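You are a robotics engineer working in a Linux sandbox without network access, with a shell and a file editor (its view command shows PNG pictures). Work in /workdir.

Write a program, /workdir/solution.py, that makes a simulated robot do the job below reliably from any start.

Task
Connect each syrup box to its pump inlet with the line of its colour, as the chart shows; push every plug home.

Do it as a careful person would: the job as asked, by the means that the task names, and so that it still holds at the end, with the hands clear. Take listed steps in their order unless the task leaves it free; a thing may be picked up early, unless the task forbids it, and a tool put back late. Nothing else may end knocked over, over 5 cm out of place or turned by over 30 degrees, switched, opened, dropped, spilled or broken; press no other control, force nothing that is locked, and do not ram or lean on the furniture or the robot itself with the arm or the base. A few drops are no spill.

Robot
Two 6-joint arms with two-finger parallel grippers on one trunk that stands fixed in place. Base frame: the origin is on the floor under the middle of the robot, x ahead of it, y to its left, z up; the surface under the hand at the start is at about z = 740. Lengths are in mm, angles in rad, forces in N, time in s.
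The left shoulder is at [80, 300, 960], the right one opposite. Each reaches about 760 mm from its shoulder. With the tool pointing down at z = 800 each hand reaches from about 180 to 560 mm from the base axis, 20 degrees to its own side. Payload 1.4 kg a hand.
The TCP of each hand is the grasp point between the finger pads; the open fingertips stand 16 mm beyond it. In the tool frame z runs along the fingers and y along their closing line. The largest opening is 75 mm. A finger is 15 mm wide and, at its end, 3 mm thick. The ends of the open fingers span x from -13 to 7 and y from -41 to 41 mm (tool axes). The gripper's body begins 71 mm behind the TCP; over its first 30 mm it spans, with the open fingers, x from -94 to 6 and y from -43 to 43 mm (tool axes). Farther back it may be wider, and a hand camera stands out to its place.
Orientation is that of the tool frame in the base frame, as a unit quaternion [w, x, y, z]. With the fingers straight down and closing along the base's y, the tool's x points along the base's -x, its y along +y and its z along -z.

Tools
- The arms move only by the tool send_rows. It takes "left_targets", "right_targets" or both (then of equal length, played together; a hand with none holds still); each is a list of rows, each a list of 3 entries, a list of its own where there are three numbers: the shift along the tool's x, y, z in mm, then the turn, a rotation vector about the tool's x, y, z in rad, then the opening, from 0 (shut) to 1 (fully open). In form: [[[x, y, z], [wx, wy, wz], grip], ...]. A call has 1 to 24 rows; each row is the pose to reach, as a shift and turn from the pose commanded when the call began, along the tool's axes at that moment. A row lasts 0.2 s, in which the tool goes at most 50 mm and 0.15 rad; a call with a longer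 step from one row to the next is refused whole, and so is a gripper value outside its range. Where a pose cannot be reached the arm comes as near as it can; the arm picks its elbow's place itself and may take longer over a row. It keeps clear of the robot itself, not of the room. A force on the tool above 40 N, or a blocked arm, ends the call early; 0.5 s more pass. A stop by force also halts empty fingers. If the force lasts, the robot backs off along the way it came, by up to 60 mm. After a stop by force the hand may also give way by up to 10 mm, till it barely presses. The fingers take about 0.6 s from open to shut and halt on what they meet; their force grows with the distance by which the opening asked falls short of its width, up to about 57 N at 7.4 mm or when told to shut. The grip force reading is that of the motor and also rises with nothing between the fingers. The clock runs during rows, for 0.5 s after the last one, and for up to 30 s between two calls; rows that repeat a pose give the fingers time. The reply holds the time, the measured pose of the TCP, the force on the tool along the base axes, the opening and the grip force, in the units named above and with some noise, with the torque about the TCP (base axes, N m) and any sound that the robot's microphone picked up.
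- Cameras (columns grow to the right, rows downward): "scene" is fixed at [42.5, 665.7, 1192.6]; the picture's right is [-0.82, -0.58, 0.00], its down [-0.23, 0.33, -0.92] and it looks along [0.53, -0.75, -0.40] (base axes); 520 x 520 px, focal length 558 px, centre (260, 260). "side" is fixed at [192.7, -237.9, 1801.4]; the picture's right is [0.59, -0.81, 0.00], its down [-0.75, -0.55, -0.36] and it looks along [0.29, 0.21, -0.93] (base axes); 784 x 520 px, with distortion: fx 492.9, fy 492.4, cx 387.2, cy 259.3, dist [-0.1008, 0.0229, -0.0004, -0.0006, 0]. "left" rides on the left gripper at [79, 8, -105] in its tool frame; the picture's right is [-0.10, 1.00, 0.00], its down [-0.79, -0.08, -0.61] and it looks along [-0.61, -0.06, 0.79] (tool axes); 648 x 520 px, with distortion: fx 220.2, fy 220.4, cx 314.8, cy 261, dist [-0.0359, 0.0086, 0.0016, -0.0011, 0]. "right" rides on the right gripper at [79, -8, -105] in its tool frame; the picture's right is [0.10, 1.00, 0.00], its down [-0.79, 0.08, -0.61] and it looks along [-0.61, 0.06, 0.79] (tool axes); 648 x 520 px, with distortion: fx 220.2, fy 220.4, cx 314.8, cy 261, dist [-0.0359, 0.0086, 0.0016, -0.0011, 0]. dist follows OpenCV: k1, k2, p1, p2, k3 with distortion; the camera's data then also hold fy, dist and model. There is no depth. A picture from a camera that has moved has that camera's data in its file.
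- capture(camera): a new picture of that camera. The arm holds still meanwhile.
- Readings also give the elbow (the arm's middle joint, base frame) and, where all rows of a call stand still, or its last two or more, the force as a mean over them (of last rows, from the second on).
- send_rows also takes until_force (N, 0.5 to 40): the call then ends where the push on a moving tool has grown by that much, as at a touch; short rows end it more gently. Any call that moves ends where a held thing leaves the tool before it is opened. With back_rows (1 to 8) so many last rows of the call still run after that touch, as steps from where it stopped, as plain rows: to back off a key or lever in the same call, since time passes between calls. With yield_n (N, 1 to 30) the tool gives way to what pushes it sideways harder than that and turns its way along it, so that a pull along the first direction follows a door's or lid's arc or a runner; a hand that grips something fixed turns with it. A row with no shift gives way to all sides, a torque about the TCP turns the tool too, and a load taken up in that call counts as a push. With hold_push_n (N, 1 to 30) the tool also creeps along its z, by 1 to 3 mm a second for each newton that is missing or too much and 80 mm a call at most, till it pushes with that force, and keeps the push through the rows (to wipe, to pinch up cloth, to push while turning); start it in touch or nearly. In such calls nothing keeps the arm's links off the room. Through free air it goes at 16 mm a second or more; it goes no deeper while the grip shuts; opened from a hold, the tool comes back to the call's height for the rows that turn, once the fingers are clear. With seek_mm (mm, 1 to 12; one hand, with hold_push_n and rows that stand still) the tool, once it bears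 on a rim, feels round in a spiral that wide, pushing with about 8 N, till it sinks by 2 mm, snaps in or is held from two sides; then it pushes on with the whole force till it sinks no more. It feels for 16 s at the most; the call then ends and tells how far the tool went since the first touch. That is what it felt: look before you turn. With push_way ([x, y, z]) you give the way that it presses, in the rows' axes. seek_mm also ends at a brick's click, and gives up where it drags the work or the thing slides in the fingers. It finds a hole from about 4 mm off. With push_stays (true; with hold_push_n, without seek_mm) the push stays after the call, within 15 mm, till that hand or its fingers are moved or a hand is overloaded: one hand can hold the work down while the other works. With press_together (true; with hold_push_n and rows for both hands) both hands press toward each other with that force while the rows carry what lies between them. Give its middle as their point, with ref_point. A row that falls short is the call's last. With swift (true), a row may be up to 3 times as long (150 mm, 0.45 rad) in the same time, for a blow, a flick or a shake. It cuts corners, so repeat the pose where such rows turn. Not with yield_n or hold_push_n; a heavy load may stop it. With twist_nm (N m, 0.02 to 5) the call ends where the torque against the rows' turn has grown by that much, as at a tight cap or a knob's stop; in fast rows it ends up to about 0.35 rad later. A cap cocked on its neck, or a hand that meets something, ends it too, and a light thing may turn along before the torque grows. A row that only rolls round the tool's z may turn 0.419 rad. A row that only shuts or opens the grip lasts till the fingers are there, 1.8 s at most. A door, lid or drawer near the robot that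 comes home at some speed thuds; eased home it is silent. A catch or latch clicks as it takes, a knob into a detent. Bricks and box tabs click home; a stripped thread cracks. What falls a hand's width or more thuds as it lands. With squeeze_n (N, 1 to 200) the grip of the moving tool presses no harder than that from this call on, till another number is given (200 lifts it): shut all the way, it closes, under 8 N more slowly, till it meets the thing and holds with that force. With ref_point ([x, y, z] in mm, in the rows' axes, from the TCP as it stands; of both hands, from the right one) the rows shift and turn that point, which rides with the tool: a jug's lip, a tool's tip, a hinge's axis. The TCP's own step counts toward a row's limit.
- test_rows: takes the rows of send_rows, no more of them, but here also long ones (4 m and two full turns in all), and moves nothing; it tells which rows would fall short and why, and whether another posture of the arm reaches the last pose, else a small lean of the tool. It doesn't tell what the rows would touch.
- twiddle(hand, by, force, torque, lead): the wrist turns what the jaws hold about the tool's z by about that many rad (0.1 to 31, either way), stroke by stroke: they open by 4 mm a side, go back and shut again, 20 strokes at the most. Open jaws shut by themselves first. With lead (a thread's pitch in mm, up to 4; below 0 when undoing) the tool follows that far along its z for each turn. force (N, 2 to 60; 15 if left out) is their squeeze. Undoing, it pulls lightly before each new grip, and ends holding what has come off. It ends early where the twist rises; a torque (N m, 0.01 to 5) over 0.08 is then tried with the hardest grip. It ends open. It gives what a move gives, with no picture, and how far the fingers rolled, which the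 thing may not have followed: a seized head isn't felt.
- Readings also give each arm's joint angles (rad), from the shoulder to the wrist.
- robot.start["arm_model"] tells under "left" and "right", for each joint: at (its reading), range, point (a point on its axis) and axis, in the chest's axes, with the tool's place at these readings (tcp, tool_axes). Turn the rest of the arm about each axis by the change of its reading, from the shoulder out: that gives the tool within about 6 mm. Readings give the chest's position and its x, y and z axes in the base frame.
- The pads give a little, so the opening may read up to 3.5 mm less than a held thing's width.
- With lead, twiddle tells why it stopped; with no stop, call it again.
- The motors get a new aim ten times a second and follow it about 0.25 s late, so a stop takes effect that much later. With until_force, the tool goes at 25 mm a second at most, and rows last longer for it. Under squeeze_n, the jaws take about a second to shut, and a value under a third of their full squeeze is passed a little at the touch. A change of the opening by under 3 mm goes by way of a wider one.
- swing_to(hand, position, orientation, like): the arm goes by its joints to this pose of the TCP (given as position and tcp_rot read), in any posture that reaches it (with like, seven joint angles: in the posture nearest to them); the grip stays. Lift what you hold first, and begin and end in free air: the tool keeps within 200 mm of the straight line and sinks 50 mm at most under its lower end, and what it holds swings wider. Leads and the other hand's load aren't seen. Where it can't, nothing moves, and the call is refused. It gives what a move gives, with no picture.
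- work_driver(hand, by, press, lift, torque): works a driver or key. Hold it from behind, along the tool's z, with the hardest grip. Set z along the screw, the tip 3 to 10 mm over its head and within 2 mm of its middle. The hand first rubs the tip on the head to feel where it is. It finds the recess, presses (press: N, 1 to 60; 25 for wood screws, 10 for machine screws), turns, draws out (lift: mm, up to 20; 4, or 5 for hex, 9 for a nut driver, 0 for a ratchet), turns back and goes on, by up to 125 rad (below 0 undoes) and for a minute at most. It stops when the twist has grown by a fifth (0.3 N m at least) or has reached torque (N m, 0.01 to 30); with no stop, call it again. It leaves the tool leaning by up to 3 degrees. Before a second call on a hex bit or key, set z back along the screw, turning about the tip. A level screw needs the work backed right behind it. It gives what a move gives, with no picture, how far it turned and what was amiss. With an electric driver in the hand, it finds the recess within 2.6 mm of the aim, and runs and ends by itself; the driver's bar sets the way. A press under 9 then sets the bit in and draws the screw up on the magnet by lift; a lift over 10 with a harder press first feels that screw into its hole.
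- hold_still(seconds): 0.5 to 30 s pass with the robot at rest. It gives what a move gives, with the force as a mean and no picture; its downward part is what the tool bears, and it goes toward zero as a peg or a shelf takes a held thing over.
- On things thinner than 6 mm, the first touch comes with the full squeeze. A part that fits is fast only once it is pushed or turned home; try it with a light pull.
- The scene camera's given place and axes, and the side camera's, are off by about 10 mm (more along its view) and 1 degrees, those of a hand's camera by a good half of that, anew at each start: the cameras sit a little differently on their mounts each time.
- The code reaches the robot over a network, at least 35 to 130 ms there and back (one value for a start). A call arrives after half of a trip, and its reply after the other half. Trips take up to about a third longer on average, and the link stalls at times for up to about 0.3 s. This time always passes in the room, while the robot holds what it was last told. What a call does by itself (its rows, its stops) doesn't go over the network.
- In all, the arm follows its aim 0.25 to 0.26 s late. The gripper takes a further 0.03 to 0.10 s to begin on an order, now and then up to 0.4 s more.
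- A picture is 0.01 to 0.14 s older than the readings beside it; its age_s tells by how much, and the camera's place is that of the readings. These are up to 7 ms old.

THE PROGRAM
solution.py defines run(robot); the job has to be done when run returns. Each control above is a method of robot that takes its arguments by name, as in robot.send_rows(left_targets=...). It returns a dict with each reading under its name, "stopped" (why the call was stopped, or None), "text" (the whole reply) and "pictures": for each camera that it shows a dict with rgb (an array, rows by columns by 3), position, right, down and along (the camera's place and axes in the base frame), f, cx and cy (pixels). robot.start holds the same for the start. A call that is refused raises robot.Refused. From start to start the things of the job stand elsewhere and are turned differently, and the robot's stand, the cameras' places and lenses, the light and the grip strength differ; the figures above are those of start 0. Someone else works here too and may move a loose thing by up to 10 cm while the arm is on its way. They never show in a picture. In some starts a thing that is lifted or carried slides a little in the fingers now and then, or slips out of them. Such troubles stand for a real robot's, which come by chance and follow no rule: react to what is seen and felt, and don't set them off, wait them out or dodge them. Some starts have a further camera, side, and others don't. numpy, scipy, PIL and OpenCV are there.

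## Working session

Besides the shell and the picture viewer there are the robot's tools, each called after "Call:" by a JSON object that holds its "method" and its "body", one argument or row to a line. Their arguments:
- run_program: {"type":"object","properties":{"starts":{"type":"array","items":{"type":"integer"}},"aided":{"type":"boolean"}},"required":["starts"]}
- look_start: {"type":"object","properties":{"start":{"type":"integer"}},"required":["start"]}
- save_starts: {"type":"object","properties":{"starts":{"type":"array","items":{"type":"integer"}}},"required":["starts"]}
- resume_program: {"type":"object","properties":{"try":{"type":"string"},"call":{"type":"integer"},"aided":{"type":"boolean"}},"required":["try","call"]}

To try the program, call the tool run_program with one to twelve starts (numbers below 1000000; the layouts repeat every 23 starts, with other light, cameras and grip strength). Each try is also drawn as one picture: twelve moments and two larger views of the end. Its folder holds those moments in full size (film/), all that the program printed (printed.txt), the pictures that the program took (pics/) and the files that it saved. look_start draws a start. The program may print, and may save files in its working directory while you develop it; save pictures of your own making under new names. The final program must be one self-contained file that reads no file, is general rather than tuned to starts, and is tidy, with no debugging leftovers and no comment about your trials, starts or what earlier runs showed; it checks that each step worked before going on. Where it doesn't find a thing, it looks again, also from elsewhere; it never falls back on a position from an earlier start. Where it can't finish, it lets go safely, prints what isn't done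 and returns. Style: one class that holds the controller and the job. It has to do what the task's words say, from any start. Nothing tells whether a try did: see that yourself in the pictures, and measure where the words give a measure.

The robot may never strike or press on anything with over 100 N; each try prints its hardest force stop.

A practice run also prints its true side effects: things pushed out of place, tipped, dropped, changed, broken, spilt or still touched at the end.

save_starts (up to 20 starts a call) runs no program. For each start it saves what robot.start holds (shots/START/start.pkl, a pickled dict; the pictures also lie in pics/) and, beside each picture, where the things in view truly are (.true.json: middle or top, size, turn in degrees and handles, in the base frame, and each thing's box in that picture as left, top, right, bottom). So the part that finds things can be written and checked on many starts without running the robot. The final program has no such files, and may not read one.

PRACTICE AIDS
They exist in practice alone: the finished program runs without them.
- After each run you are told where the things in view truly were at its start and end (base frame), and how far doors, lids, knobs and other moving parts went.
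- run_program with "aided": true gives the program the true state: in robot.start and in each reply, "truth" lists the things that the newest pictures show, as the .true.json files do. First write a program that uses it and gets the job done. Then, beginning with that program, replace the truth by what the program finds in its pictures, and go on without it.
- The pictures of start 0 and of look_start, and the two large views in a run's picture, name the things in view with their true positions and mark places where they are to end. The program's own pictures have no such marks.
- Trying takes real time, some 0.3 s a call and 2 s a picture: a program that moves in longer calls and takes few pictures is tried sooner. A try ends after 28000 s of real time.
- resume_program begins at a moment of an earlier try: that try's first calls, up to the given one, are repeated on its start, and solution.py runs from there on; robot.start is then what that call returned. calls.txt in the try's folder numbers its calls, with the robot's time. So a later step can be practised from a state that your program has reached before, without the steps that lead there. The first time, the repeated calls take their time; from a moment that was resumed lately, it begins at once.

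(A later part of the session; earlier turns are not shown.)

```bash
cd /workdir && cat parts/2vision.py
```

```text
    # ---------------------------------------------------------------- pictures

    def snap(self, arm):
        """A new picture from a hand camera, turned upright, with its colour maps."""
        picture = self.robot.capture(camera=arm.name)["pictures"][arm.name]
        rgb = np.asarray(picture["rgb"])[::-1, ::-1].astype(np.float32)
        size = np.array(rgb.shape[1::-1])
        view = Record(
            arm=arm, joints=arm.joints, opening=self.reading[arm.name + "_opening"], size=size,
            focal=np.array([picture["f"], picture.get("fy", picture["f"])]),
            centre=size - 1 - np.array([picture["cx"], picture["cy"]]),
            lens=np.array(picture.get("dist", np.zeros(5))) * [1, 1, -1, -1, 1])
        self.place_camera(view)
        self.mask_view(view)
        if arm.gains is None:
            arm.gains = self.balance(view, rgb)
        view.rgb = rgb * arm.gains
        view.maps = self.colour_maps(view.rgb, np.clip((rgb[..., 0] - 238) / 14, 0, 1))
        return view

    def balance(self, view, rgb):
        """A camera's gains that give the table under its hand a standard colour."""
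        spots = np.mgrid[0:150:5, -150:150:5, 0:1].reshape(3, -1).T + [*view.tool[0][:2], TABLE]
        colours = self.sample(rgb, self.project(view, spots)) + 1
        unclipped = colours[colours[:, 0] <= max(240, np.percentile(colours[:, 0], 20))]
        tint = np.median(unclipped / unclipped[:, 2:], axis=0)
        return np.float32(TABLE_COLOUR / (tint * np.percentile(colours[:, 2], 75)))

    @staticmethod
    def colour_maps(rgb, glare):
        """How well each pixel fits each colour, from 0 to 1."""
        def above(excess, blur):
            return np.clip(excess / blur + 0.5, 0, 1)

        smooth = cv2.GaussianBlur(rgb, (0, 0), 0.6)
        hue, saturation, value = cv2.split(cv2.cvtColor(smooth, cv2.COLOR_RGB2HSV))
        maps = {}
        for colour, (middle, tolerance, least) in COLOURS.items():
            if colour in ("orange", "yellow"):  # overexposure turns them greener
                middle, tolerance = middle + 5 * glare, tolerance + 4 * glare
            if colour == "orange":  # where it is as dim as cardboard it has to be purer
                least = np.clip(least + (200 - value) / 220, least, 0.73)
            maps[colour] = (above(tolerance - np.abs((hue - middle + 180) % 360 - 180), 3)
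                            * above(saturation - least, 0.1) * above(value - 25, 15))
        near = np.ones((9, 9))
        grey = maps["grey"] = smooth.min(axis=2)
        maps["white"] = above(0.36 - saturation, 0.12)
        maps["bright"] = above(grey / (cv2.dilate(grey, near) + 1) - 0.7, 0.3)
        maps["dark"] = above(0.68 - value / (cv2.dilate(value, near) + 1), 0.3)
        return maps

    def place_camera(self, view):
        arm = view.arm
        mount = self.state[arm.slot][7:]
        position, turn, view.pivots, view.hinges = self.forward(
            arm, view.joints + self.offsets(arm, view.joints))
        view.tool = position, turn
        view.eye = position + turn @ (arm.camera[0] + mount[:3])
        view.axes = turn @ self.turn(mount[3:]) @ arm.camera[1]

    @staticmethod
    def project(view, points):
        """Pixels of points; those out of sight fall outside the picture."""
        local = (points - view.eye) @ view.axes
        depth = np.maximum(local[..., 2], 0.4 * np.hypot(local[..., 0], local[..., 1]) + 1e-6)
        x, y = local[..., 0] / depth, local[..., 1] / depth
        k1, k2, p1, p2, k3 = view.lens
        r = x * x + y * y
        gain = 1 + r * (k1 + r * (k2 + r * k3))
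        bent = np.stack([x * gain + 2 * p1 * x * y + p2 * (r + 2 * x * x),
                         y * gain + 2 * p2 * x * y + p1 * (r + 2 * y * y)], -1)
        return bent * view.focal + view.centre

    @staticmethod
    def rays(view, pixels):
        bent = (np.reshape(pixels, (-1, 1, 2)) - view.centre) / view.focal
        flat = cv2.undistortPoints(bent, np.eye(3), view.lens).reshape(-1, 2)
        return np.c_[flat, np.ones(len(flat))] @ view.axes.T

    def on_level(self, view, pixels, height):
        rays = self.rays(view, pixels)
        return view.eye + rays * (height - view.eye[2]) / np.minimum(rays[:, 2:], -1e-3)

    @staticmethod
    def sample(image, pixels, outside=0.0):
        shape = pixels.shape[:-1]
        values = cv2.remap(image, pixels.reshape(shape[0], -1, 2).astype(np.float32), None,
                           cv2.INTER_LINEAR, borderValue=(outside,) * 3)
        return values.reshape(shape + image.shape[2:])

    @staticmethod
    def finger_outline(opening, side):
        """A finger's outer edge, its end and its inner front edge, in the tool frame."""
        lines = ([(5.7, 2.8, 15), (5.7, 7.55, -11.5), (5.7, 20.4, -42)],
                 [(5.2, 0.4, 16), (5.2, 1.4, 16)],
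                 [(-16.1, 0.2, 5), (-50.4, 2.2, -35)])
        return [(np.array(line) + Y * opening / 2) * [1, side, 1] for line in lines]

    def cover(self, view, solids):
        """The pixels that convex solids cover, each given by its corners."""
        mask = np.zeros(view.size[::-1], np.float32)
        for corners in solids:
            if np.max((corners - view.eye) @ view.axes[:, 2]) > 30:
                pixels = np.rint(self.project(view, corners)).astype(np.int32)
                cv2.fillConvexPoly(mask, cv2.convexHull(pixels), 1.0)
        return mask

    def plug_corners(self, centre, axis):
        aside = self.unit(np.cross(Z, axis))
        spokes = SPOKES[:, 1:] @ [aside, np.cross(axis, aside)]
        return centre + np.vstack([along * axis + radius * spokes for along, radius in (
            (BARREL_END, BARREL_RADIUS), (-BARREL_END, BARREL_RADIUS), (FERRULE_END - 10, 3))])

    def mask_view(self, view):
        """Notes the pixels that the camera's own gripper covers, and plugs off the table."""
        position, turn = view.tool
        parts = [np.array(list(itertools.product((-90, 8), (-46, 46), (-62, -190))), float)]
        for side in (1, -1):
            root = np.array([(8, 31, -62), (8, 31, -78), (8, 2, -62), (-90, 2, -71),
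                             (-90, 28, -71), (5.7, 0, 16), (-8, 0, 13), (5.7, 7.5, -11.5)])
            outer, end, inner = self.finger_outline(view.opening, side)
            parts += [(root + Y * view.opening / 2) * [1, side, 1],
                      np.vstack([outer[:2], end, inner])]
        hand = self.cover(view, [position + part @ turn.T for part in parts])
        plugs = [self.seat(port) for port in self.ports if port.done]
        if view.arm.held:
            plugs.append((position + turn @ view.arm.held.centre, turn @ view.arm.held.axis))
        raised = self.cover(view, [self.plug_corners(*plug) for plug in plugs])
        view.hand = cv2.dilate(hand, np.ones((5, 5)))
        view.hidden = np.maximum(view.hand, cv2.dilate(raised, np.ones((3, 3))))

    def in_sight(self, view, points, mask):
        return self.sample(mask, self.project(view, points), 1.0) < 0.5

    def find_edges(self, view, inside, points, along, outward, reach):
        """Looks across a model outline for the place where the map called inside ends.

        Gives the pixels found, the outline's normals in the picture, and which are sure.
        """
        pixels = self.project(view, points)
        normals = self.unit((self.project(view, points + 0.1 * along) - pixels)[:, ::-1] * [1, -1])
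        out = self.project(view, points + 0.1 * outward) - pixels
        normals *= np.sign(np.sum(out * normals, axis=1, keepdims=True))
        steps = np.arange(-reach - 2, reach + 2.01, 0.5)
        across = pixels[:, None] + steps[:, None] * normals[:, None]
        rgb, member = self.sample(view.rgb, across), self.sample(view.maps[inside], across)
        slope = np.linalg.norm(rgb[:, 4:] + rgb[:, 3:-1] - rgb[:, 1:-3] - rgb[:, :-4], axis=2) / 2
        before, middle, after = slope[:, 1:-3], slope[:, 2:-2], slope[:, 3:-1]
        drop = (member[:, :-8] - member[:, 8:]) * (middle >= np.maximum(before, after))
        score = drop * np.sqrt(middle) * np.exp(-0.5 * (steps[4:-4] / reach) ** 2)
        best = np.arange(len(points)), score.argmax(axis=1)
        bend = np.minimum(before - 2 * middle + after, -1e-6)[best]
        shift = steps[4:-4][best[1]] + 0.25 * np.clip((before - after)[best] / bend, -1, 1)
        found = pixels + shift[:, None] * normals
        framed = np.all((found > 3) & (found < view.size - 4), axis=1)
        return found, normals, framed & (drop[best] > 0.4) & (middle[best] > 7)

    def misfit(self, view, points, found, normals):
        """Distances from found edges in pixels, and their change with the points' places."""
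        probes = self.project(view, points + 0.01 * np.array([0 * X, X, Y, Z])[:, None])
        distances = np.sum((probes - found) * normals, axis=2)
        return distances[0], (distances[1:] - distances[0]).T / 0.01

    # ------------------------------------------------------------- calibration

    def front(self, name):
        """The foot of a front's middle, and its axes: x leads into the box or pump."""
        x, y, heading = self.state[self.slots[name]]
        return np.array([x, y, TABLE]), self.turn(heading * Z)

    def socket(self, name, index=2):
        """A socket's mouth and the way into it; the pump's count from the left."""
        foot, axes = self.front(name)
        return foot + axes @ [0, INLET_PITCH * (2 - index), SOCKET_HEIGHT], axes[:, 0]

    def seat(self, port):
        """Centre and axis of the barrel of a plug that is home."""
        mouth, way = self.socket(port.front, port.index)
        return mouth - BARREL_END * way, way

    @staticmethod
    def front_outline(name):
        """Rings and label of a front in its own axes: (map, points, outward directions)."""
        if name == "pump":
            rings = [12 * SPOKES + [0, INLET_PITCH * i, SOCKET_HEIGHT] for i in range(-2, 3)]
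            return [("bright", np.vstack(rings), np.vstack([SPOKES] * 5))]
        label = np.vstack([np.linspace((0, -50, 128.3), (0, 50, 128.3), 20),
                           np.linspace((0, -50, 90.4), (0, 50, 90.4), 20),
                           np.linspace((0, 54.3, 95), (0, 54.3, 124), 8),
                           np.linspace((0, -54.3, 95), (0, -54.3, 124), 8)])
        return [("white", 14.4 * SPOKES + SOCKET_HEIGHT * Z, SPOKES),
                (name, label, np.repeat([Z, -Z, Y, -Y], [20, 20, 8, 8], axis=0))]

    def match_front(self, view, name, reach):
        foot, axes = self.front(name)
        rows, expected = [np.zeros((0, 7))], 0
        for inside, local, outward in self.front_outline(name):
            points = foot + local @ axes.T
            shown = self.in_sight(view, points, view.hidden)
            shown &= np.linalg.norm(points - view.eye, axis=1) < FAR
            shown &= self.unit(points - view.eye) @ axes[:, 0] > 0.25
            if shown.any():
                found, normals, sure = self.find_edges(
                    view, inside, points, np.cross(outward, X) @ axes.T, outward @ axes.T, reach)
                rows.append(np.c_[local, found, normals][sure & shown])
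                expected += shown.sum()
        return Record(name=name, rows=np.vstack(rows), expected=expected)

    def match_fingers(self, view, reach):
        position, turn = view.tool
        rows = []
        for side in (1, -1):
            lines = self.finger_outline(view.opening, side)
            for line, outward, count in zip(lines, (side * Y, Z, -side * Y), (14, 3, 14)):
                for a, b in zip(line, line[1:]):
                    local = np.linspace(a, b, count)
                    found, normals, sure = self.find_edges(
                        view, "dark", position + local @ turn.T, turn @ self.unit(b - a),
                        turn @ outward, reach)
                    rows.append(np.c_[local, found, normals][sure])
        return Record(name="fingers", rows=np.vstack(rows), expected=90)

    def equations(self, view, match):
        """A match's misfit and its change with the calibration and the joints' slack."""
        origin, axes = view.tool if match.name == "fingers" else self.front(match.name)
        points = origin + match.rows[:, :3] @ axes.T
        misfit, rates = self.misfit(view, points, match.rows[:, 3:5], match.rows[:, 5:])
        table = np.zeros((len(points), len(self.state) + 6))
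        own = table[:, view.arm.slot]
        own[:, 7:10] = -rates @ view.tool[1]
        own[:, 10:] = np.cross(rates, points - view.eye) @ view.tool[1]
        if match.name != "fingers":
            for j in range(6):
                own[:, j] = np.cross(rates, points - view.pivots[j]) @ view.hinges[j]
            own[:, 6] = own[:, 1] * self.reach_of(view.arm, view.joints)
            table[:, -6:] = own[:, :6]
            table[:, self.slots[match.name]] = np.c_[rates[:, :2],
                                                     np.cross(points - origin, rates)[:, 2]]
        return misfit, table

    def adjust(self, view, rounds):
        """One robust Kalman update of the calibration from a picture.

        Each round is a function that matches the model anew and the misfit to allow in it.
        Gives the names of the matches that fit in the end, and of those that do not.
        """
        arm, count = view.arm, len(self.state)
        prior = np.r_[self.state, np.zeros(6)]
        stiffness = np.zeros((count + 6, count + 6))
        stiffness[:count, :count] = np.linalg.inv(self.spread)
        stiffness[count:, count:] = np.diag(np.array(SLK) ** -2 * 1e6)
        for matcher, allowed in rounds:
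            matches = [match for match in matcher() if match.expected]
            for _ in range(2):
                now = np.r_[self.state, arm.slack]
                normal, pull = stiffness.copy(), stiffness @ (prior - now)
                for match in matches:
                    match.misfit, table = self.equations(view, match)
                    weighted = table.T / (1 + (match.misfit / allowed) ** 2) ** 2 / 0.4 ** 2
                    normal += weighted @ table
                    pull -= weighted @ match.misfit
                now += np.linalg.solve(normal, pull)
                self.state, arm.slack = now[:count], now[count:]
                self.place_camera(view)
        self.spread = np.linalg.inv(normal)[:count, :count]
        good = {m.name for m in matches if np.sum(np.abs(m.misfit) < 0.5) > 0.5 * m.expected}
        return good, {m.name for m in matches} - good

    def calibrate_mount(self, view):
        """Finds how the camera sits on its gripper from the open fingers in its picture."""
        saved = self.state.copy(), self.spread
        outlines = [self.finger_outline(view.opening, side) for side in (1, -1)]
        inner, outer = [], []
        for side, (edge, end, front) in zip((1, -1), outlines):
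            for line, outward in ((edge[:2], side * Y), (edge[1:], side * Y), (front, -side * Y)):
                inner += list(np.linspace(*line, 8) - 1.5 * outward)
                outer += list(np.linspace(*line, 8) + 2.5 * outward)
        shifts = np.array(list(itertools.product(np.arange(-18, 18.1, 1.5), repeat=3)))
        shade = np.log(view.rgb.max(axis=2) + 10)
        dark, light = (self.sample(shade, self.project(
            view, view.tool[0] + (np.array(points) - shifts[:, None]) @ view.tool[1].T))
            for points in (inner, outer))
        self.state[view.arm.slot][7:10] += shifts[np.clip(light - dark, -0.5, 0.5).sum(1).argmax()]
        self.place_camera(view)
        good, _ = self.adjust(view, [(lambda r=r: [self.match_fingers(view, r)], r / 2)
                                     for r in (4, 3, 2)])
        if not good:
            self.state, self.spread = saved
        self.place_camera(view)
        self.mask_view(view)
        return bool(good)

    def find_rings(self, view):
        """Pixels of the sockets seen from above: {front: [(index, pixel), ...]}."""
        grey = np.log(view.maps["grey"] + 10)
        pit = cv2.GaussianBlur(grey, (0, 0), 3.0) - cv2.GaussianBlur(grey, (0, 0), 1.2)
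        peaks = (pit == cv2.dilate(pit, np.ones((7, 7)))) & (pit > 0.08) & (view.hidden == 0)
        pixels = np.argwhere(peaks)[:, ::-1].astype(float)
        centres = self.on_level(view, pixels, TABLE + SOCKET_HEIGHT)

        def around(image, offsets):
            return self.sample(image, self.project(view, centres[:, None] + offsets))

        ring = np.percentile(around(grey, 8.5 * SPOKES), 15, axis=1)
        beyond = np.percentile(around(grey, 18.5 * SPOKES), 70, axis=1)
        ringed = (ring > beyond + 0.2) & (ring > self.sample(grey, pixels) + 0.15)
        ringed &= np.linalg.norm(centres - view.eye, axis=1) < 750
        label = np.array(list(itertools.product([0], range(-40, 41, 10), range(48, 82, 4))))
        rings = {}
        for colour in COLOURS:
            share = around(view.maps[colour], label).mean(axis=1) * ringed
            if share.max() > 0.3:
                rings[colour] = [(2, pixels[share.argmax()])]
        others = np.flatnonzero(ringed)
        for first, last in itertools.permutations(others, 2):
            span = centres[first] - centres[last]
            if abs(span[1] / (4 * INLET_PITCH) - 1) < 0.25 and abs(span[0]) < 80:
                row = np.linspace(centres[first], centres[last], 5)
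                gaps = np.linalg.norm(row[:, None] - centres[others], axis=2)
                if gaps.min(axis=1).max() < 8:
                    rings["pump"] = list(enumerate(pixels[others[gaps.argmin(axis=1)]]))
        return rings

    def loosen(self, name, shift, turn):
        """Allows for a front having moved by about that much."""
        self.spread = self.spread.copy()
        self.spread[self.slots[name], self.slots[name]] += np.diag([shift, shift, turn]) ** 2

    def register(self, view, names, rings):
        """Fits the calibration to the fronts in a picture, leaving out those that do not fit.

        Those in rings are sought there, the others where they were. Gives those that fit.
        """
        names = names | set(rings)
        saved = self.state, self.spread, view.arm.slack
        while True:
            self.state, self.spread, view.arm.slack = saved[0].copy(), *saved[1:]
            self.place_camera(view)
            anchors = [self.anchor(view, name, rings[name]) for name in rings if name in names]
            rounds = [(lambda: anchors, 100.0)] * (2 if anchors else 0)
            rounds += [(lambda r=r: [self.match_front(view, name, r) for name in sorted(names)],
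                        r / 2) for r in (6, 4, 2.5, 1.5)]
            good, bad = self.adjust(view, rounds)
            if not bad:
                self.found |= good
                return good
            names -= bad

    def anchor(self, view, name, rings):
        """A match of a front's ring centres; the front is put there if it is new or has moved."""
        pixels = np.array([pixel for _, pixel in rings])
        place = self.on_level(view, pixels, TABLE + SOCKET_HEIGHT).mean(axis=0)
        doubt = 500 * np.sqrt(np.trace(self.spread[view.arm.slot, view.arm.slot][:6, :6]))
        moved = view.seen or np.linalg.norm(place - self.socket(name)[0]) > 12 + doubt
        if name not in self.found or name != "pump" and moved:
            self.state[self.slots[name]] = place[0], place[1], 0.0
            self.loosen(name, 50, 0.2)
        rows = [[0, INLET_PITCH * (2 - index), SOCKET_HEIGHT, *pixel, *normal]
                for index, pixel in rings for normal in np.eye(2)]
        return Record(name=name, rows=np.array(rows), expected=len(rows))

    def look(self, arm, search=False):
        """Takes a picture and calibrates by it; with search it also finds new and moved fronts."""
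        view = self.snap(arm)
        saved = self.state, self.spread
        view.seen = self.register(view, self.found, {})
        rings = self.find_rings(view) if search else {}
        rings = {name: pixels for name, pixels in rings.items() if name not in view.seen}
        if rings:
            self.state, self.spread = saved
            view.seen = self.register(view, view.seen or self.found, rings)
        return view
```

```bash
cd /workdir && cat parts/5plan.py parts/3plugs.py; cat sm.py replay.py
```

```text
    # ---------------------------------------------------------------- planning

    def hand_shape(self, arm, joints, opening):
        """Centres and radii of balls that stand for a hand, and for the plug in it."""
        position, turn, pivots, _ = self.forward(arm, joints + self.offsets(arm, joints))
        half = opening / 2
        edges = np.vstack([np.linspace((-13, half + 3, 16), (-94, half + 28, -71), 12),
                           np.linspace((6, half + 3, 16), (8, half + 31, -62), 8),
                           np.linspace((-94, 0, -71), (-94, 43, -71), 3),
                           list(itertools.product((-94, -44, 6), [43], (-71, -101)))])
        balls = [(*point, 0) for point in np.vstack([edges, edges * [1, -1, 1]])]
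        balls += [(*WRIST, 36), (*WRIST + 36 * Z, 36), (*arm.camera[0], 26), (35, 0, -105, 12)]
        if arm.held:
            balls += [(*arm.held.centre + along * arm.held.axis, 0) for along in (-25, 12)]
        balls = np.array(balls)
        wrist = position + turn @ WRIST
        shaft = self.unit(pivots[4] - wrist)
        lid = 85 * shaft + 30 * SPOKES[::3, 1:] @ [turn[:, 2], np.cross(shaft, turn[:, 2])]
        return (np.vstack([position + balls[:, :3] @ turn.T, wrist + 55 * shaft, wrist + lid]),
                np.r_[balls[:, 3], 34, [5] * len(lid)])

    def clearance(self, arm, joints, opening):
        """How far a hand keeps from boxes, pump and seated plugs, and its body from the table."""
        centres, radii = self.hand_shape(arm, joints, opening)
        blocks = [(name, SIZES[name] * [0.5, 0, 0.5], SIZES[name] / 2) for name in self.found]
        blocks += [(port.front, (-27, INLET_PITCH * (2 - port.index), SOCKET_HEIGHT), (27, 9, 9))
                   for port in self.ports if port.done]
        least = np.min((centres[:, 2] - radii - TABLE)[radii > 0])
        for name, middle, half in blocks:
            foot, axes = self.front(name)
            out = np.abs((centres - foot) @ axes - middle) - half
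            gaps = np.linalg.norm(np.maximum(out, 0), axis=1) + np.minimum(out.max(axis=1), 0)
            least = min(least, np.min(gaps - radii))
        return least

    def fits(self, arm, pose, opening, room, margin=0.0):
        """Whether the hand reaches a pose and has room there."""
        joints = self.joints_for(arm, pose, margin) if arm.side * pose[0][1] > -200 else None
        return joints is not None and self.clearance(arm, joints, opening) > room

    def travel(self, arm, goal, pace=35.0):
        """Goes to a pose by the lowest way that keeps clear; False if it did not get there."""
        start, last = self.pose(arm), self.joints_for(arm, goal)
        if last is None:
            return False
        opening = max(arm.opening, self.reading[arm.name + "_opening"])
        room = min(22, *(self.clearance(arm, joints, opening) for joints in (arm.joints, last))) - 2
        ways = [[self.joints_for(arm, (np.r_[place[:2] - back * X[:2], TABLE + height], turn))
                 for place, turn in (start, goal) if place[2] < TABLE + height - 10 or back]
                for height, back in itertools.product((HOVER, 120, 190, 260), (0, 40, 80))]
        for way in sorted(ways, key=lambda way: sum(joints is None for joints in way)):
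            way = [joints for joints in way if joints is not None] + [last]
            if all(self.clearance(arm, joints, opening) > room
                   for a, b in zip([arm.joints, *way], way) for joints in self.steps(arm, a, b, 20)):
                return (self.drive(arm, way, pace)
                        and np.linalg.norm(self.pose(arm)[0] - goal[0]) < 20)
        log(' NO WAY', self.robot.n, start[0], goal[0], room)
        return False

    def squared(self, plug, grasp):
        """Centre and axis of a lying plug once fingers that close askew have turned it."""
        axis = self.level(self.heading_of(plug.axis) + grasp.skew)
        return plug.centre + 7 * (axis - plug.axis), axis

    def grasp_pose(self, plug, grasp, height):
        """The pose with the fingertips round a lying plug and so high over the table."""
        centre, axis = self.squared(plug, grasp)
        heading = self.heading_of(grasp.sense * axis)
        turn = self.attitude(heading, grasp.tilt, grasp.lean)
        up = -self.attitude(heading, 0, grasp.lean)[:, 2]
        tips = centre - GRASP_BEHIND * grasp.tilt / TILT * self.level(heading)
        return tips + up * (TABLE + height - tips[2]) / up[2] - turn @ TIP, turn

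    def ideal_hold(self, colour):
        turn = self.attitude(0, TILT)
        return Record(colour=colour, axis=X @ turn,
                      centre=TIP + np.array([GRASP_BEHIND, 0, BARREL_RADIUS]) @ turn)

    def held_pose(self, held, centre, axis):
        """The pose that brings a held plug to a place, with the fingers closing level."""
        aside = self.unit(np.cross(Z, axis)) * np.sign(held.axis @ [-1, 0, 1])
        turn = (np.c_[axis, aside, np.cross(axis, aside)]
                @ np.array([held.axis, Y, np.cross(held.axis, Y)]))
        return centre - turn @ held.centre, turn

    def port_pose(self, held, port, gap, offset=(0, 0)):
        """The pose with a held plug's tip so far before a port, and aside and above by offset."""
        mouth, way = self.socket(port.front, port.index)
        shift = self.front(port.front)[1] @ [-gap - NOZZLE_END, *offset]
        return self.held_pose(held, mouth + shift, way)

    def serves(self, arm, port, held=None):
        """Whether an arm can push a plug home, held as it is or else as it should be."""
        room, margin = (-2, 0.0) if held else (-30, 0.04)
        held = held or self.ideal_hold(port.colour)
        return all(self.fits(arm, self.port_pose(held, port, gap), 17, room, margin)
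                   for gap in (BARREL_END - NOZZLE_END, 20))

    def choose_grasp(self, plug, port, arms):
        """The best way to pick up a plug; it is direct if it serves to push the plug home."""
        options = []
        for arm in arms:
            serves = self.serves(arm, port)
            for sense, tilt, lean, (skew, opening) in itertools.product(
                    (1, -1), (40, 25, 10, -5), (0, 10, -10, 20, -20),
                    ((0, 33), (0, 26), (13, 35), (-13, 35), (26, 39), (-26, 39))):
                style = arm.name, sense, tilt
                direct = serves and sense == 1 and tilt * DEG == TILT
                cost = (abs(lean) + abs(skew)) / 30 + (opening < 30) / 2
                if not direct:
                    cost += 3 + abs(tilt - 25) / 50 + (sense < 0) + (not serves) / 2
                options.append(Record(
                    arm=arm, sense=sense, tilt=tilt * DEG, lean=lean * DEG, skew=skew * DEG,
                    opening=opening, direct=direct, style=style,
                    cost=cost + 2 * self.setbacks(plug, style)))
        beyond = set()
        for grasp in sorted(options, key=lambda option: option.cost):
            if (grasp.style, grasp.skew) in beyond:
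                continue
            poses = [self.grasp_pose(plug, grasp, height) for height in (0, 35, HOVER)]
            if not grasp.lean and not self.fits(grasp.arm, poses[0], 0, -np.inf, -0.2):
                beyond.add((grasp.style, grasp.skew))
            elif all(self.fits(grasp.arm, pose, grasp.opening, 1 if grasp.opening < 30 else 4, 0.02)
                     for pose in poses):
                return grasp
        return None

    def setbacks(self, plug, style=None):
        """How often picking has failed at this plug's place, in one style or in any."""
        return sum(np.linalg.norm(centre - plug.centre) < 20 and style in (None, tried)
                   for centre, tried in self.failed)

    def crowding(self, colour):
        """How much of the other lines lies round each cell of the grid."""
        return cv2.GaussianBlur(sum(self.ground[other] for other in COLOURS if other != colour),
                                (0, 0), 10 / GRID_STEP)

    def on_grid(self, values, points):
        return self.sample(values, (np.atleast_2d(points) - GRID[0, 0])[:, 1::-1] / GRID_STEP)

    def choose_spot(self, arm, port):
        """A free place to lay the held plug, where it can be taken so as to be pushed home."""
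        here, facing = arm.held.lay.centre, arm.held.lay.axis
        places = np.mgrid[50:191:20, -540:541:20, -180:180:15].reshape(3, -1)
        centres = np.c_[self.row() - places[0], places[1], 0 * places[0] + TABLE + BARREL_RADIUS]
        axes = np.array([self.level(heading * DEG) for heading in places[2]])
        # The springy hose should trail straight behind the plug.
        trails = (centres - here + 150 * facing) * [1, 1, 0]
        costs = (np.linalg.norm((centres - here)[:, :2], axis=1) / 150
                 + np.linalg.norm(centres - self.seat(port)[0], axis=1) / 500
                 + np.maximum(150 - np.sum(trails * axes, axis=1), 0) / 150
                 + 2 * (1 - np.sum(self.unit(trails) * axes, axis=1)))
        crowding = self.crowding(port.colour)
        for along in (-25, 0, 25):
            costs += 8 * self.on_grid(crowding, centres + along * axes)
        for other in self.ports:
            if other.colour == port.colour and other.done:
                spans = np.linalg.norm(centres - 100 * axes - self.seat(other)[0] + 100 * X, axis=1)
                costs += np.maximum(spans - (LINE_LENGTH - 150), 0) / 10
        takers = [taker for taker in self.arms.values() if self.serves(taker, port)]
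        fallback = None
        for i in np.argsort(costs)[:2500]:
            spot = Record(colour=port.colour, centre=centres[i], axis=axes[i])
            if not self.fits(arm, self.held_pose(arm.held, spot.centre, spot.axis), 30, 8, 0.03):
                continue
            poses = [self.grasp_pose(spot, Record(sense=1, tilt=TILT, lean=0.0, skew=skew), 0)
                     for skew in (0.2, -0.2)]
            if any(self.fits(taker, pose, 35, 8, 0.1) for taker in takers for pose in poses):
                return spot
            if not fallback and np.linalg.norm((spot.centre - here)[:2]) > 80:
                fallback = spot
        return fallback

    def row(self):
        """The x of the row of fronts."""
        return np.median([self.front(name)[0][0] for name in self.found])

    # ------------------------------------------------------------------- plugs

    def barrel_outline(self, view, centre, axis):
        """Points of a barrel's silhouette, with the directions along and out of it."""
        sight = view.eye - centre
        ahead = sight @ axis
        up = self.unit(sight - ahead * axis)
        aside = np.cross(axis, up)
        graze = np.arccos(min(BARREL_RADIUS / max(sight @ up, 1e-6), 1.0))
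        angles = (np.arange(40) - 19.5) * np.pi / 20
        spokes = np.outer(np.cos(angles), up) + np.outer(np.sin(angles), aside)
        facing = np.abs(angles) < graze
        rows = []
        for end in (1, -1):
            lid_shown = end * ahead > BARREL_END
            for spoke in spokes[facing != lid_shown]:
                rows.append([end * BARREL_END * axis + BARREL_RADIUS * spoke,
                             np.cross(axis, spoke), spoke + end * axis])
        for side in (1, -1):
            spoke = np.cos(graze) * up + side * np.sin(graze) * aside
            for along in np.linspace(2 - BARREL_END, BARREL_END - 2, 9):
                rows.append([along * axis + BARREL_RADIUS * spoke, axis, spoke])
        points, along, outward = np.transpose(rows, (1, 0, 2))
        return centre + points, along, outward

    def barrel_shown(self, view, centre, axis, points):
        """Which outline points neither the fingers nor the plug's thin ends cover."""
        position, turn = view.tool
        free = self.in_sight(view, points, view.hand)
        free |= (points - position) @ turn[:, 0] > TIP[0] + 1
        rays = self.unit(points - view.eye)
        toward = np.sign((view.eye - centre) @ axis)
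        for along in (17, 21, 25, 29):
            spot = centre + toward * along * axis - view.eye
            free &= np.linalg.norm(np.cross(rays, spot), axis=1) > 6.2
        return free

    def fit_plug(self, view, colour, centre, axis, doubt):
        """Fits a plug's barrel to a picture, from a guess.

        doubt tells how far the guess may be off: along the axis, aside and upward,
        then in heading and in pitch. The result's fit is the share of the outline seen.
        """
        aside = self.unit(np.cross(Z, axis))
        frame = np.array([axis, aside, np.cross(axis, aside)])
        change, stiffness = np.zeros(5), np.diag(np.array(doubt, float) ** -2)
        plug = Record(colour=colour, centre=centre, axis=axis)
        for reach in (6, 5, 4, 3, 2, 1.5, 1.5):
            points, along, outward = self.barrel_outline(view, plug.centre, plug.axis)
            found, normals, sure = self.find_edges(view, colour, points, along, outward, reach)
            shown = self.barrel_shown(view, plug.centre, plug.axis, points)
            misfit, rates = self.misfit(view, points, found, normals)
            rates = rates @ frame.T
            table = np.c_[rates, rates[:, 1:] * ((points - plug.centre) @ plug.axis)[:, None]]
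            table[:, 3:] -= rates[:, :1] * ((points - plug.centre) @ frame[1:].T)
            weighted = table.T * (sure & shown) / (1 + (2 * misfit / reach) ** 2) ** 2 / 0.4 ** 2
            change -= np.linalg.solve(weighted @ table + stiffness,
                                      weighted @ misfit + stiffness @ change)
            plug.centre = centre + change[:3] @ frame
            plug.axis = self.unit(axis + change[3:] @ frame[1:])
        plug.fit = np.sum(sure & shown & (np.abs(misfit) < 0.7)) / max(shown.sum(), 20)
        return plug

    def plug_at(self, view, port):
        """The best fit of a plug that sticks in a port, home or not."""
        centre, axis = self.seat(port)
        return max((self.fit_plug(view, port.colour, centre - out * axis, axis,
                                  (4, 1.5, 1, 0.04, 0.04)) for out in (2, 10)),
                   key=lambda plug: plug.fit)

    def map_table(self, view):
        """Notes where each colour lies on the table, and what of the table is in sight."""
        solids = []
        for name in self.found:
            foot, axes = self.front(name)
            corners = np.array(list(itertools.product((0, 1), (-0.5, 0.5), (0.19, 1))))
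            solids.append(foot + corners * SIZES[name] @ axes.T)
        view.blocked = np.maximum(view.hidden, self.cover(view, solids))
        view.loose = {colour: view.maps[colour] * (1 - view.blocked) for colour in COLOURS}

    def plug_scores(self, view, colour, centres, headings):
        """How like a lying plug the picture is at each centre and heading, up to about 1."""
        axes = np.c_[np.cos(headings), np.sin(headings), 0 * headings]
        sight = self.unit(view.eye - centres.mean(axis=0))
        across = self.unit(np.cross(axes, sight))

        def seen(image, alongs, asides):
            offsets = (np.reshape(alongs, (-1, 1, 1, 1)) * axes
                       + np.reshape(asides, (-1, 1, 1)) * across)
            return self.sample(image, self.project(view, centres[:, None, None, None] + offsets))

        own = view.loose[colour]
        barrel = seen(own, (-12, -6, 0, 6, 12), (-6, 0, 6)).mean(axis=(1, 2))
        flanks = seen(own, (-12, -4, 4, 12), (-12.5, 12.5)).mean(axis=(1, 2))
        necks = seen(own, (-26, -21, 21, 26), (-8, 8)).mean(axis=(1, 2))
        bare = sum(seen(own, (19 * end, 23 * end, 27 * end), 0).min(axis=(1, 2)) for end in (1, -1))
        hose = seen(own, (-34, -41, -48, -55), (-3, 0, 3)).max(axis=2).mean(axis=1)
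        beyond = seen(own, (28, 34, 41, 48), (-3, 0, 3)).max(axis=2).mean(axis=1)
        nozzle, ferrule = (seen(view.maps["grey"], (20 * end, 25 * end), 0).mean(axis=(1, 2))
                           for end in (1, -1))
        return (0.7 * (barrel - flanks) - 0.2 * (necks + bare) + 0.22 * (hose - beyond)
                + 0.08 * np.tanh((nozzle - ferrule) / 40))

    def find_plugs(self, view, colour):
        """The plugs of a colour that lie on the table in a picture."""
        grid = GRID + BARREL_RADIUS * Z
        mask = self.sample(view.loose[colour], self.project(view, grid))
        thick = cv2.GaussianBlur(mask, (0, 0), 7 / GRID_STEP)
        peaks = (thick == cv2.dilate(thick, np.ones((13, 13)))) & (thick > 0.42)
        plugs = []
        for centre in grid[peaks][np.argsort(-thick[peaks])[:12]]:
            headings = np.arange(0, 360, 10) * DEG
            for step in (3.0, 1.0):
                centres = centre + step * np.mgrid[-2:3, -2:3, 0:1].reshape(3, -1).T
                scores = self.plug_scores(view, colour, centres, headings)
                i, j = np.unravel_index(scores.argmax(), scores.shape)
                centre, headings = centres[i], headings[j] + np.arange(-8, 9, 2) * DEG
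            if scores.max() > 0.45:
                plug = self.fit_plug(view, colour, centre, self.level(headings[4]),
                                     (3, 3, 0.3, 0.06, 0.01))
                plug.quality = scores.max() + plug.fit / 2
                plug.distance = np.linalg.norm(centre - view.eye)
                plugs.append(plug)
        return plugs

import sys,re,glob
def nums(s): return [float(x) for x in re.findall(r'-?\d+\.?\d*(?:e[-+]\d+)?',s)]
def summ(run,full=True):
    out=[];cur=''
    for l in open(run+'/log.txt'):
        t=l.split()
        if not t or t[0]=='?': continue
        if t[0]=='HANDLE':
            out.append(cur); cur='%s %s>%s %s'%(t[1],t[3][:3],'P' if t[4]=='pump' else 'B',re.sub(r"[',()]|eft|ight|lean0 |sk0 |direct |o33 ",'',' '.join(t[5:])))
        elif t[0]=='look_for': cur+=' L' if 'array' in l else ' L-none(%s)'%t[1]
        elif t[0]=='clasp': cur+=' w%s%s'%(t[-1],'' if ' -3.0 [' in l else '^')
        elif t[0]=='hoses': cur+=' h'+t[1]
        elif t[0]=='present':
            m=re.search(r'tilt (\d+)/([\d.]+)',l); cur+=' |P%s%s'%(t[1],'' if t[2]=='True' else '(unseen)')+(' t%s'%m[1] if m and abs(int(m[1])-90)>3 else '')
        elif t[0]=='hold':
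            n=nums(l)
            if abs(n[1])>5 or abs(n[3])>3 or abs(n[4])>2.5: cur+=' H(%d,%d,%d)'%(n[1],n[3],n[4])
        elif t[0].startswith('[['): pass
        elif t[0]=='gap': cur+='' if t[3]=='True' else ' unseen%s'%t[2]
        elif t[0]=='peck': cur+=' .'; dmax=0
        elif t[0]=='F':
            n=nums(l)
            if n[0]<0: cur+=' pull%d'%n[1]; continue
            cur=re.sub(r'\.[-\d!]*$','.%d%s'%(round(n[1]),'!' if t[-1]=='True' else ''),cur)
        elif t[0]=='set_down': cur+=' SD%s'%t[1]+str([int(x) for x in nums(l)[1:]]).replace(' ','')
        elif 'snap' in l: pass
        elif t[0]=='DONE': cur+=' OK'
        elif 'STOPPED' in l: cur=re.sub(r'( \.[-\d]*)?$',lambda m:' <%s>'%' '.join(t[2:])[:14]+(m[1] or ''),cur,count=1)
        elif '~' in l: cur=re.sub(r'( \.[-\d]*)?$',lambda m:' <%s>'%' '.join(t)[:60]+(m[1] or ''),cur,count=1)
        else: cur+=' '+' '.join(t)[:200]
    out.append(cur); return out
if __name__=='__main__':
  for pat in sys.argv[1:]:
    for run in sorted(glob.glob('runs/'+pat)):
        L=[l for l in summ(run) if l]; easy=lambda l: re.search(r'L( h[\d.]+)? w[\d.^]+ \|P\d+( \.\d+)? \.\d+! OK$',l)
        print('\n==',run,end=' '); print(''.join(' '+l.split()[1] if easy(l) else '\n'+l+' ;' for l in L))
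import pickle, numpy as np, cv2, glob, types, sys
np.set_printoptions(precision=2, suppress=True, linewidth=220)
from mont import mont
def source(): return ''.join(open(f).read() for f in sorted(glob.glob('/workdir/parts/*.py')))
S=types.ModuleType('S'); S.log=print; S.H=lambda *a:''; S.G=lambda g: g and (g.style,round(g.lean*57.3),g.opening,g.direct,round(g.cost,1)); exec(compile(source(),'src','exec'),S.__dict__)
class Fake:
    class Refused(Exception): pass
    n=0
    def capture(s,camera): return {'pictures':{camera:s.pic}}
def calls(run):
    f=open(glob.glob('/workdir/runs/%s/calls.pkl'%run)[0],'rb'); start=pickle.load(f); C={}
    while True:
        try: n,k,kw,d=pickle.load(f)
        except EOFError: break
        C[n]=(k,kw,d)
    return start,C
def at(start,C,n,job=None):
    k,kw,d=C[n]; st=pickle.loads(d['job'])
    if job is None:
        r=Fake(); r.start=start; job=S.SyrupLines(r); vars(job).update(st)
        for h,a in job.arms.items():
            if not hasattr(a,'held'): a.held=None
            if getattr(a,'gains',None) is None:
                j0=S.SyrupLines(r); r.pic=start['pictures'][h]; j0.snap(j0.arms[h]); a.gains=j0.arms[h].gains
    else:
        job.reading=st['reading']
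        for h in job.arms: job.arms[h].joints=st['arms'][h].joints
    p=dict(d['pic']); p['rgb']=cv2.imdecode(p['rgb'],1); job.robot.pic=p; job.robot.truth=d.get('truth')
    return job,job.arms[kw['camera']]
def pic(C,n):
    k,kw,d=C[n]; im=cv2.imdecode(d['pic']['rgb'],1)[:,:,::-1]
    return (im[::-1,::-1] if kw['camera'] in('left','right') else im).copy()
def caps(C): return [n for n in C if C[n][0]=='capture']
def show(v,*sets,sc=2,crop=None,mask=False):
    im=cv2.resize(v.rgb[:,:,::-1].clip(0,255).astype('u1'),None,fx=sc,fy=sc,interpolation=cv2.INTER_CUBIC)
    if mask: im[cv2.Canny(cv2.resize((v.hand*255).astype('u1'),None,fx=sc,fy=sc),50,100)>0]=(0,255,0)
    for pts,col in zip(sets,[(255,0,255),(255,255,0),(0,255,255)]):
        pts=np.array(pts)
        if len(pts)==0: continue
        if pts.shape[-1]==3: pts=S.SyrupLines.project(v,pts)
        for q in pts: cv2.circle(im,tuple((((q+.5)*sc-.5)*16).astype(int)),12,col,-1,cv2.LINE_AA,4)
    if crop: im=im[crop[1]*sc:crop[3]*sc,crop[0]*sc:crop[2]*sc].copy()
    return im
def fronts(job): return np.vstack([job.front(n)[0]+o[1]@job.front(n)[1].T for n in job.found for o in job.front_outline(n)])
def view_at(start,C,n,search=True):
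    j,arm=at(start,C,n); v=j.look(arm,search); return j,v
if __name__=='__main__':
    start,C=calls(sys.argv[1]); cs=caps(C); a,b=int(sys.argv[2]),int(sys.argv[3]); cs=[n for n in cs if a<=n<=b]
    crop=len(sys.argv)>4
    mont([pic(C,n)[170:400,200:460].copy() if crop else pic(C,n) for n in cs],'tmp/a.jpg',4 if len(cs)>6 or crop else 3,(1.5 if crop else 0.65 if len(cs)>6 else 0.8),lab=['%d %s'%(n,C[n][1]['camera']) for n in cs])
```

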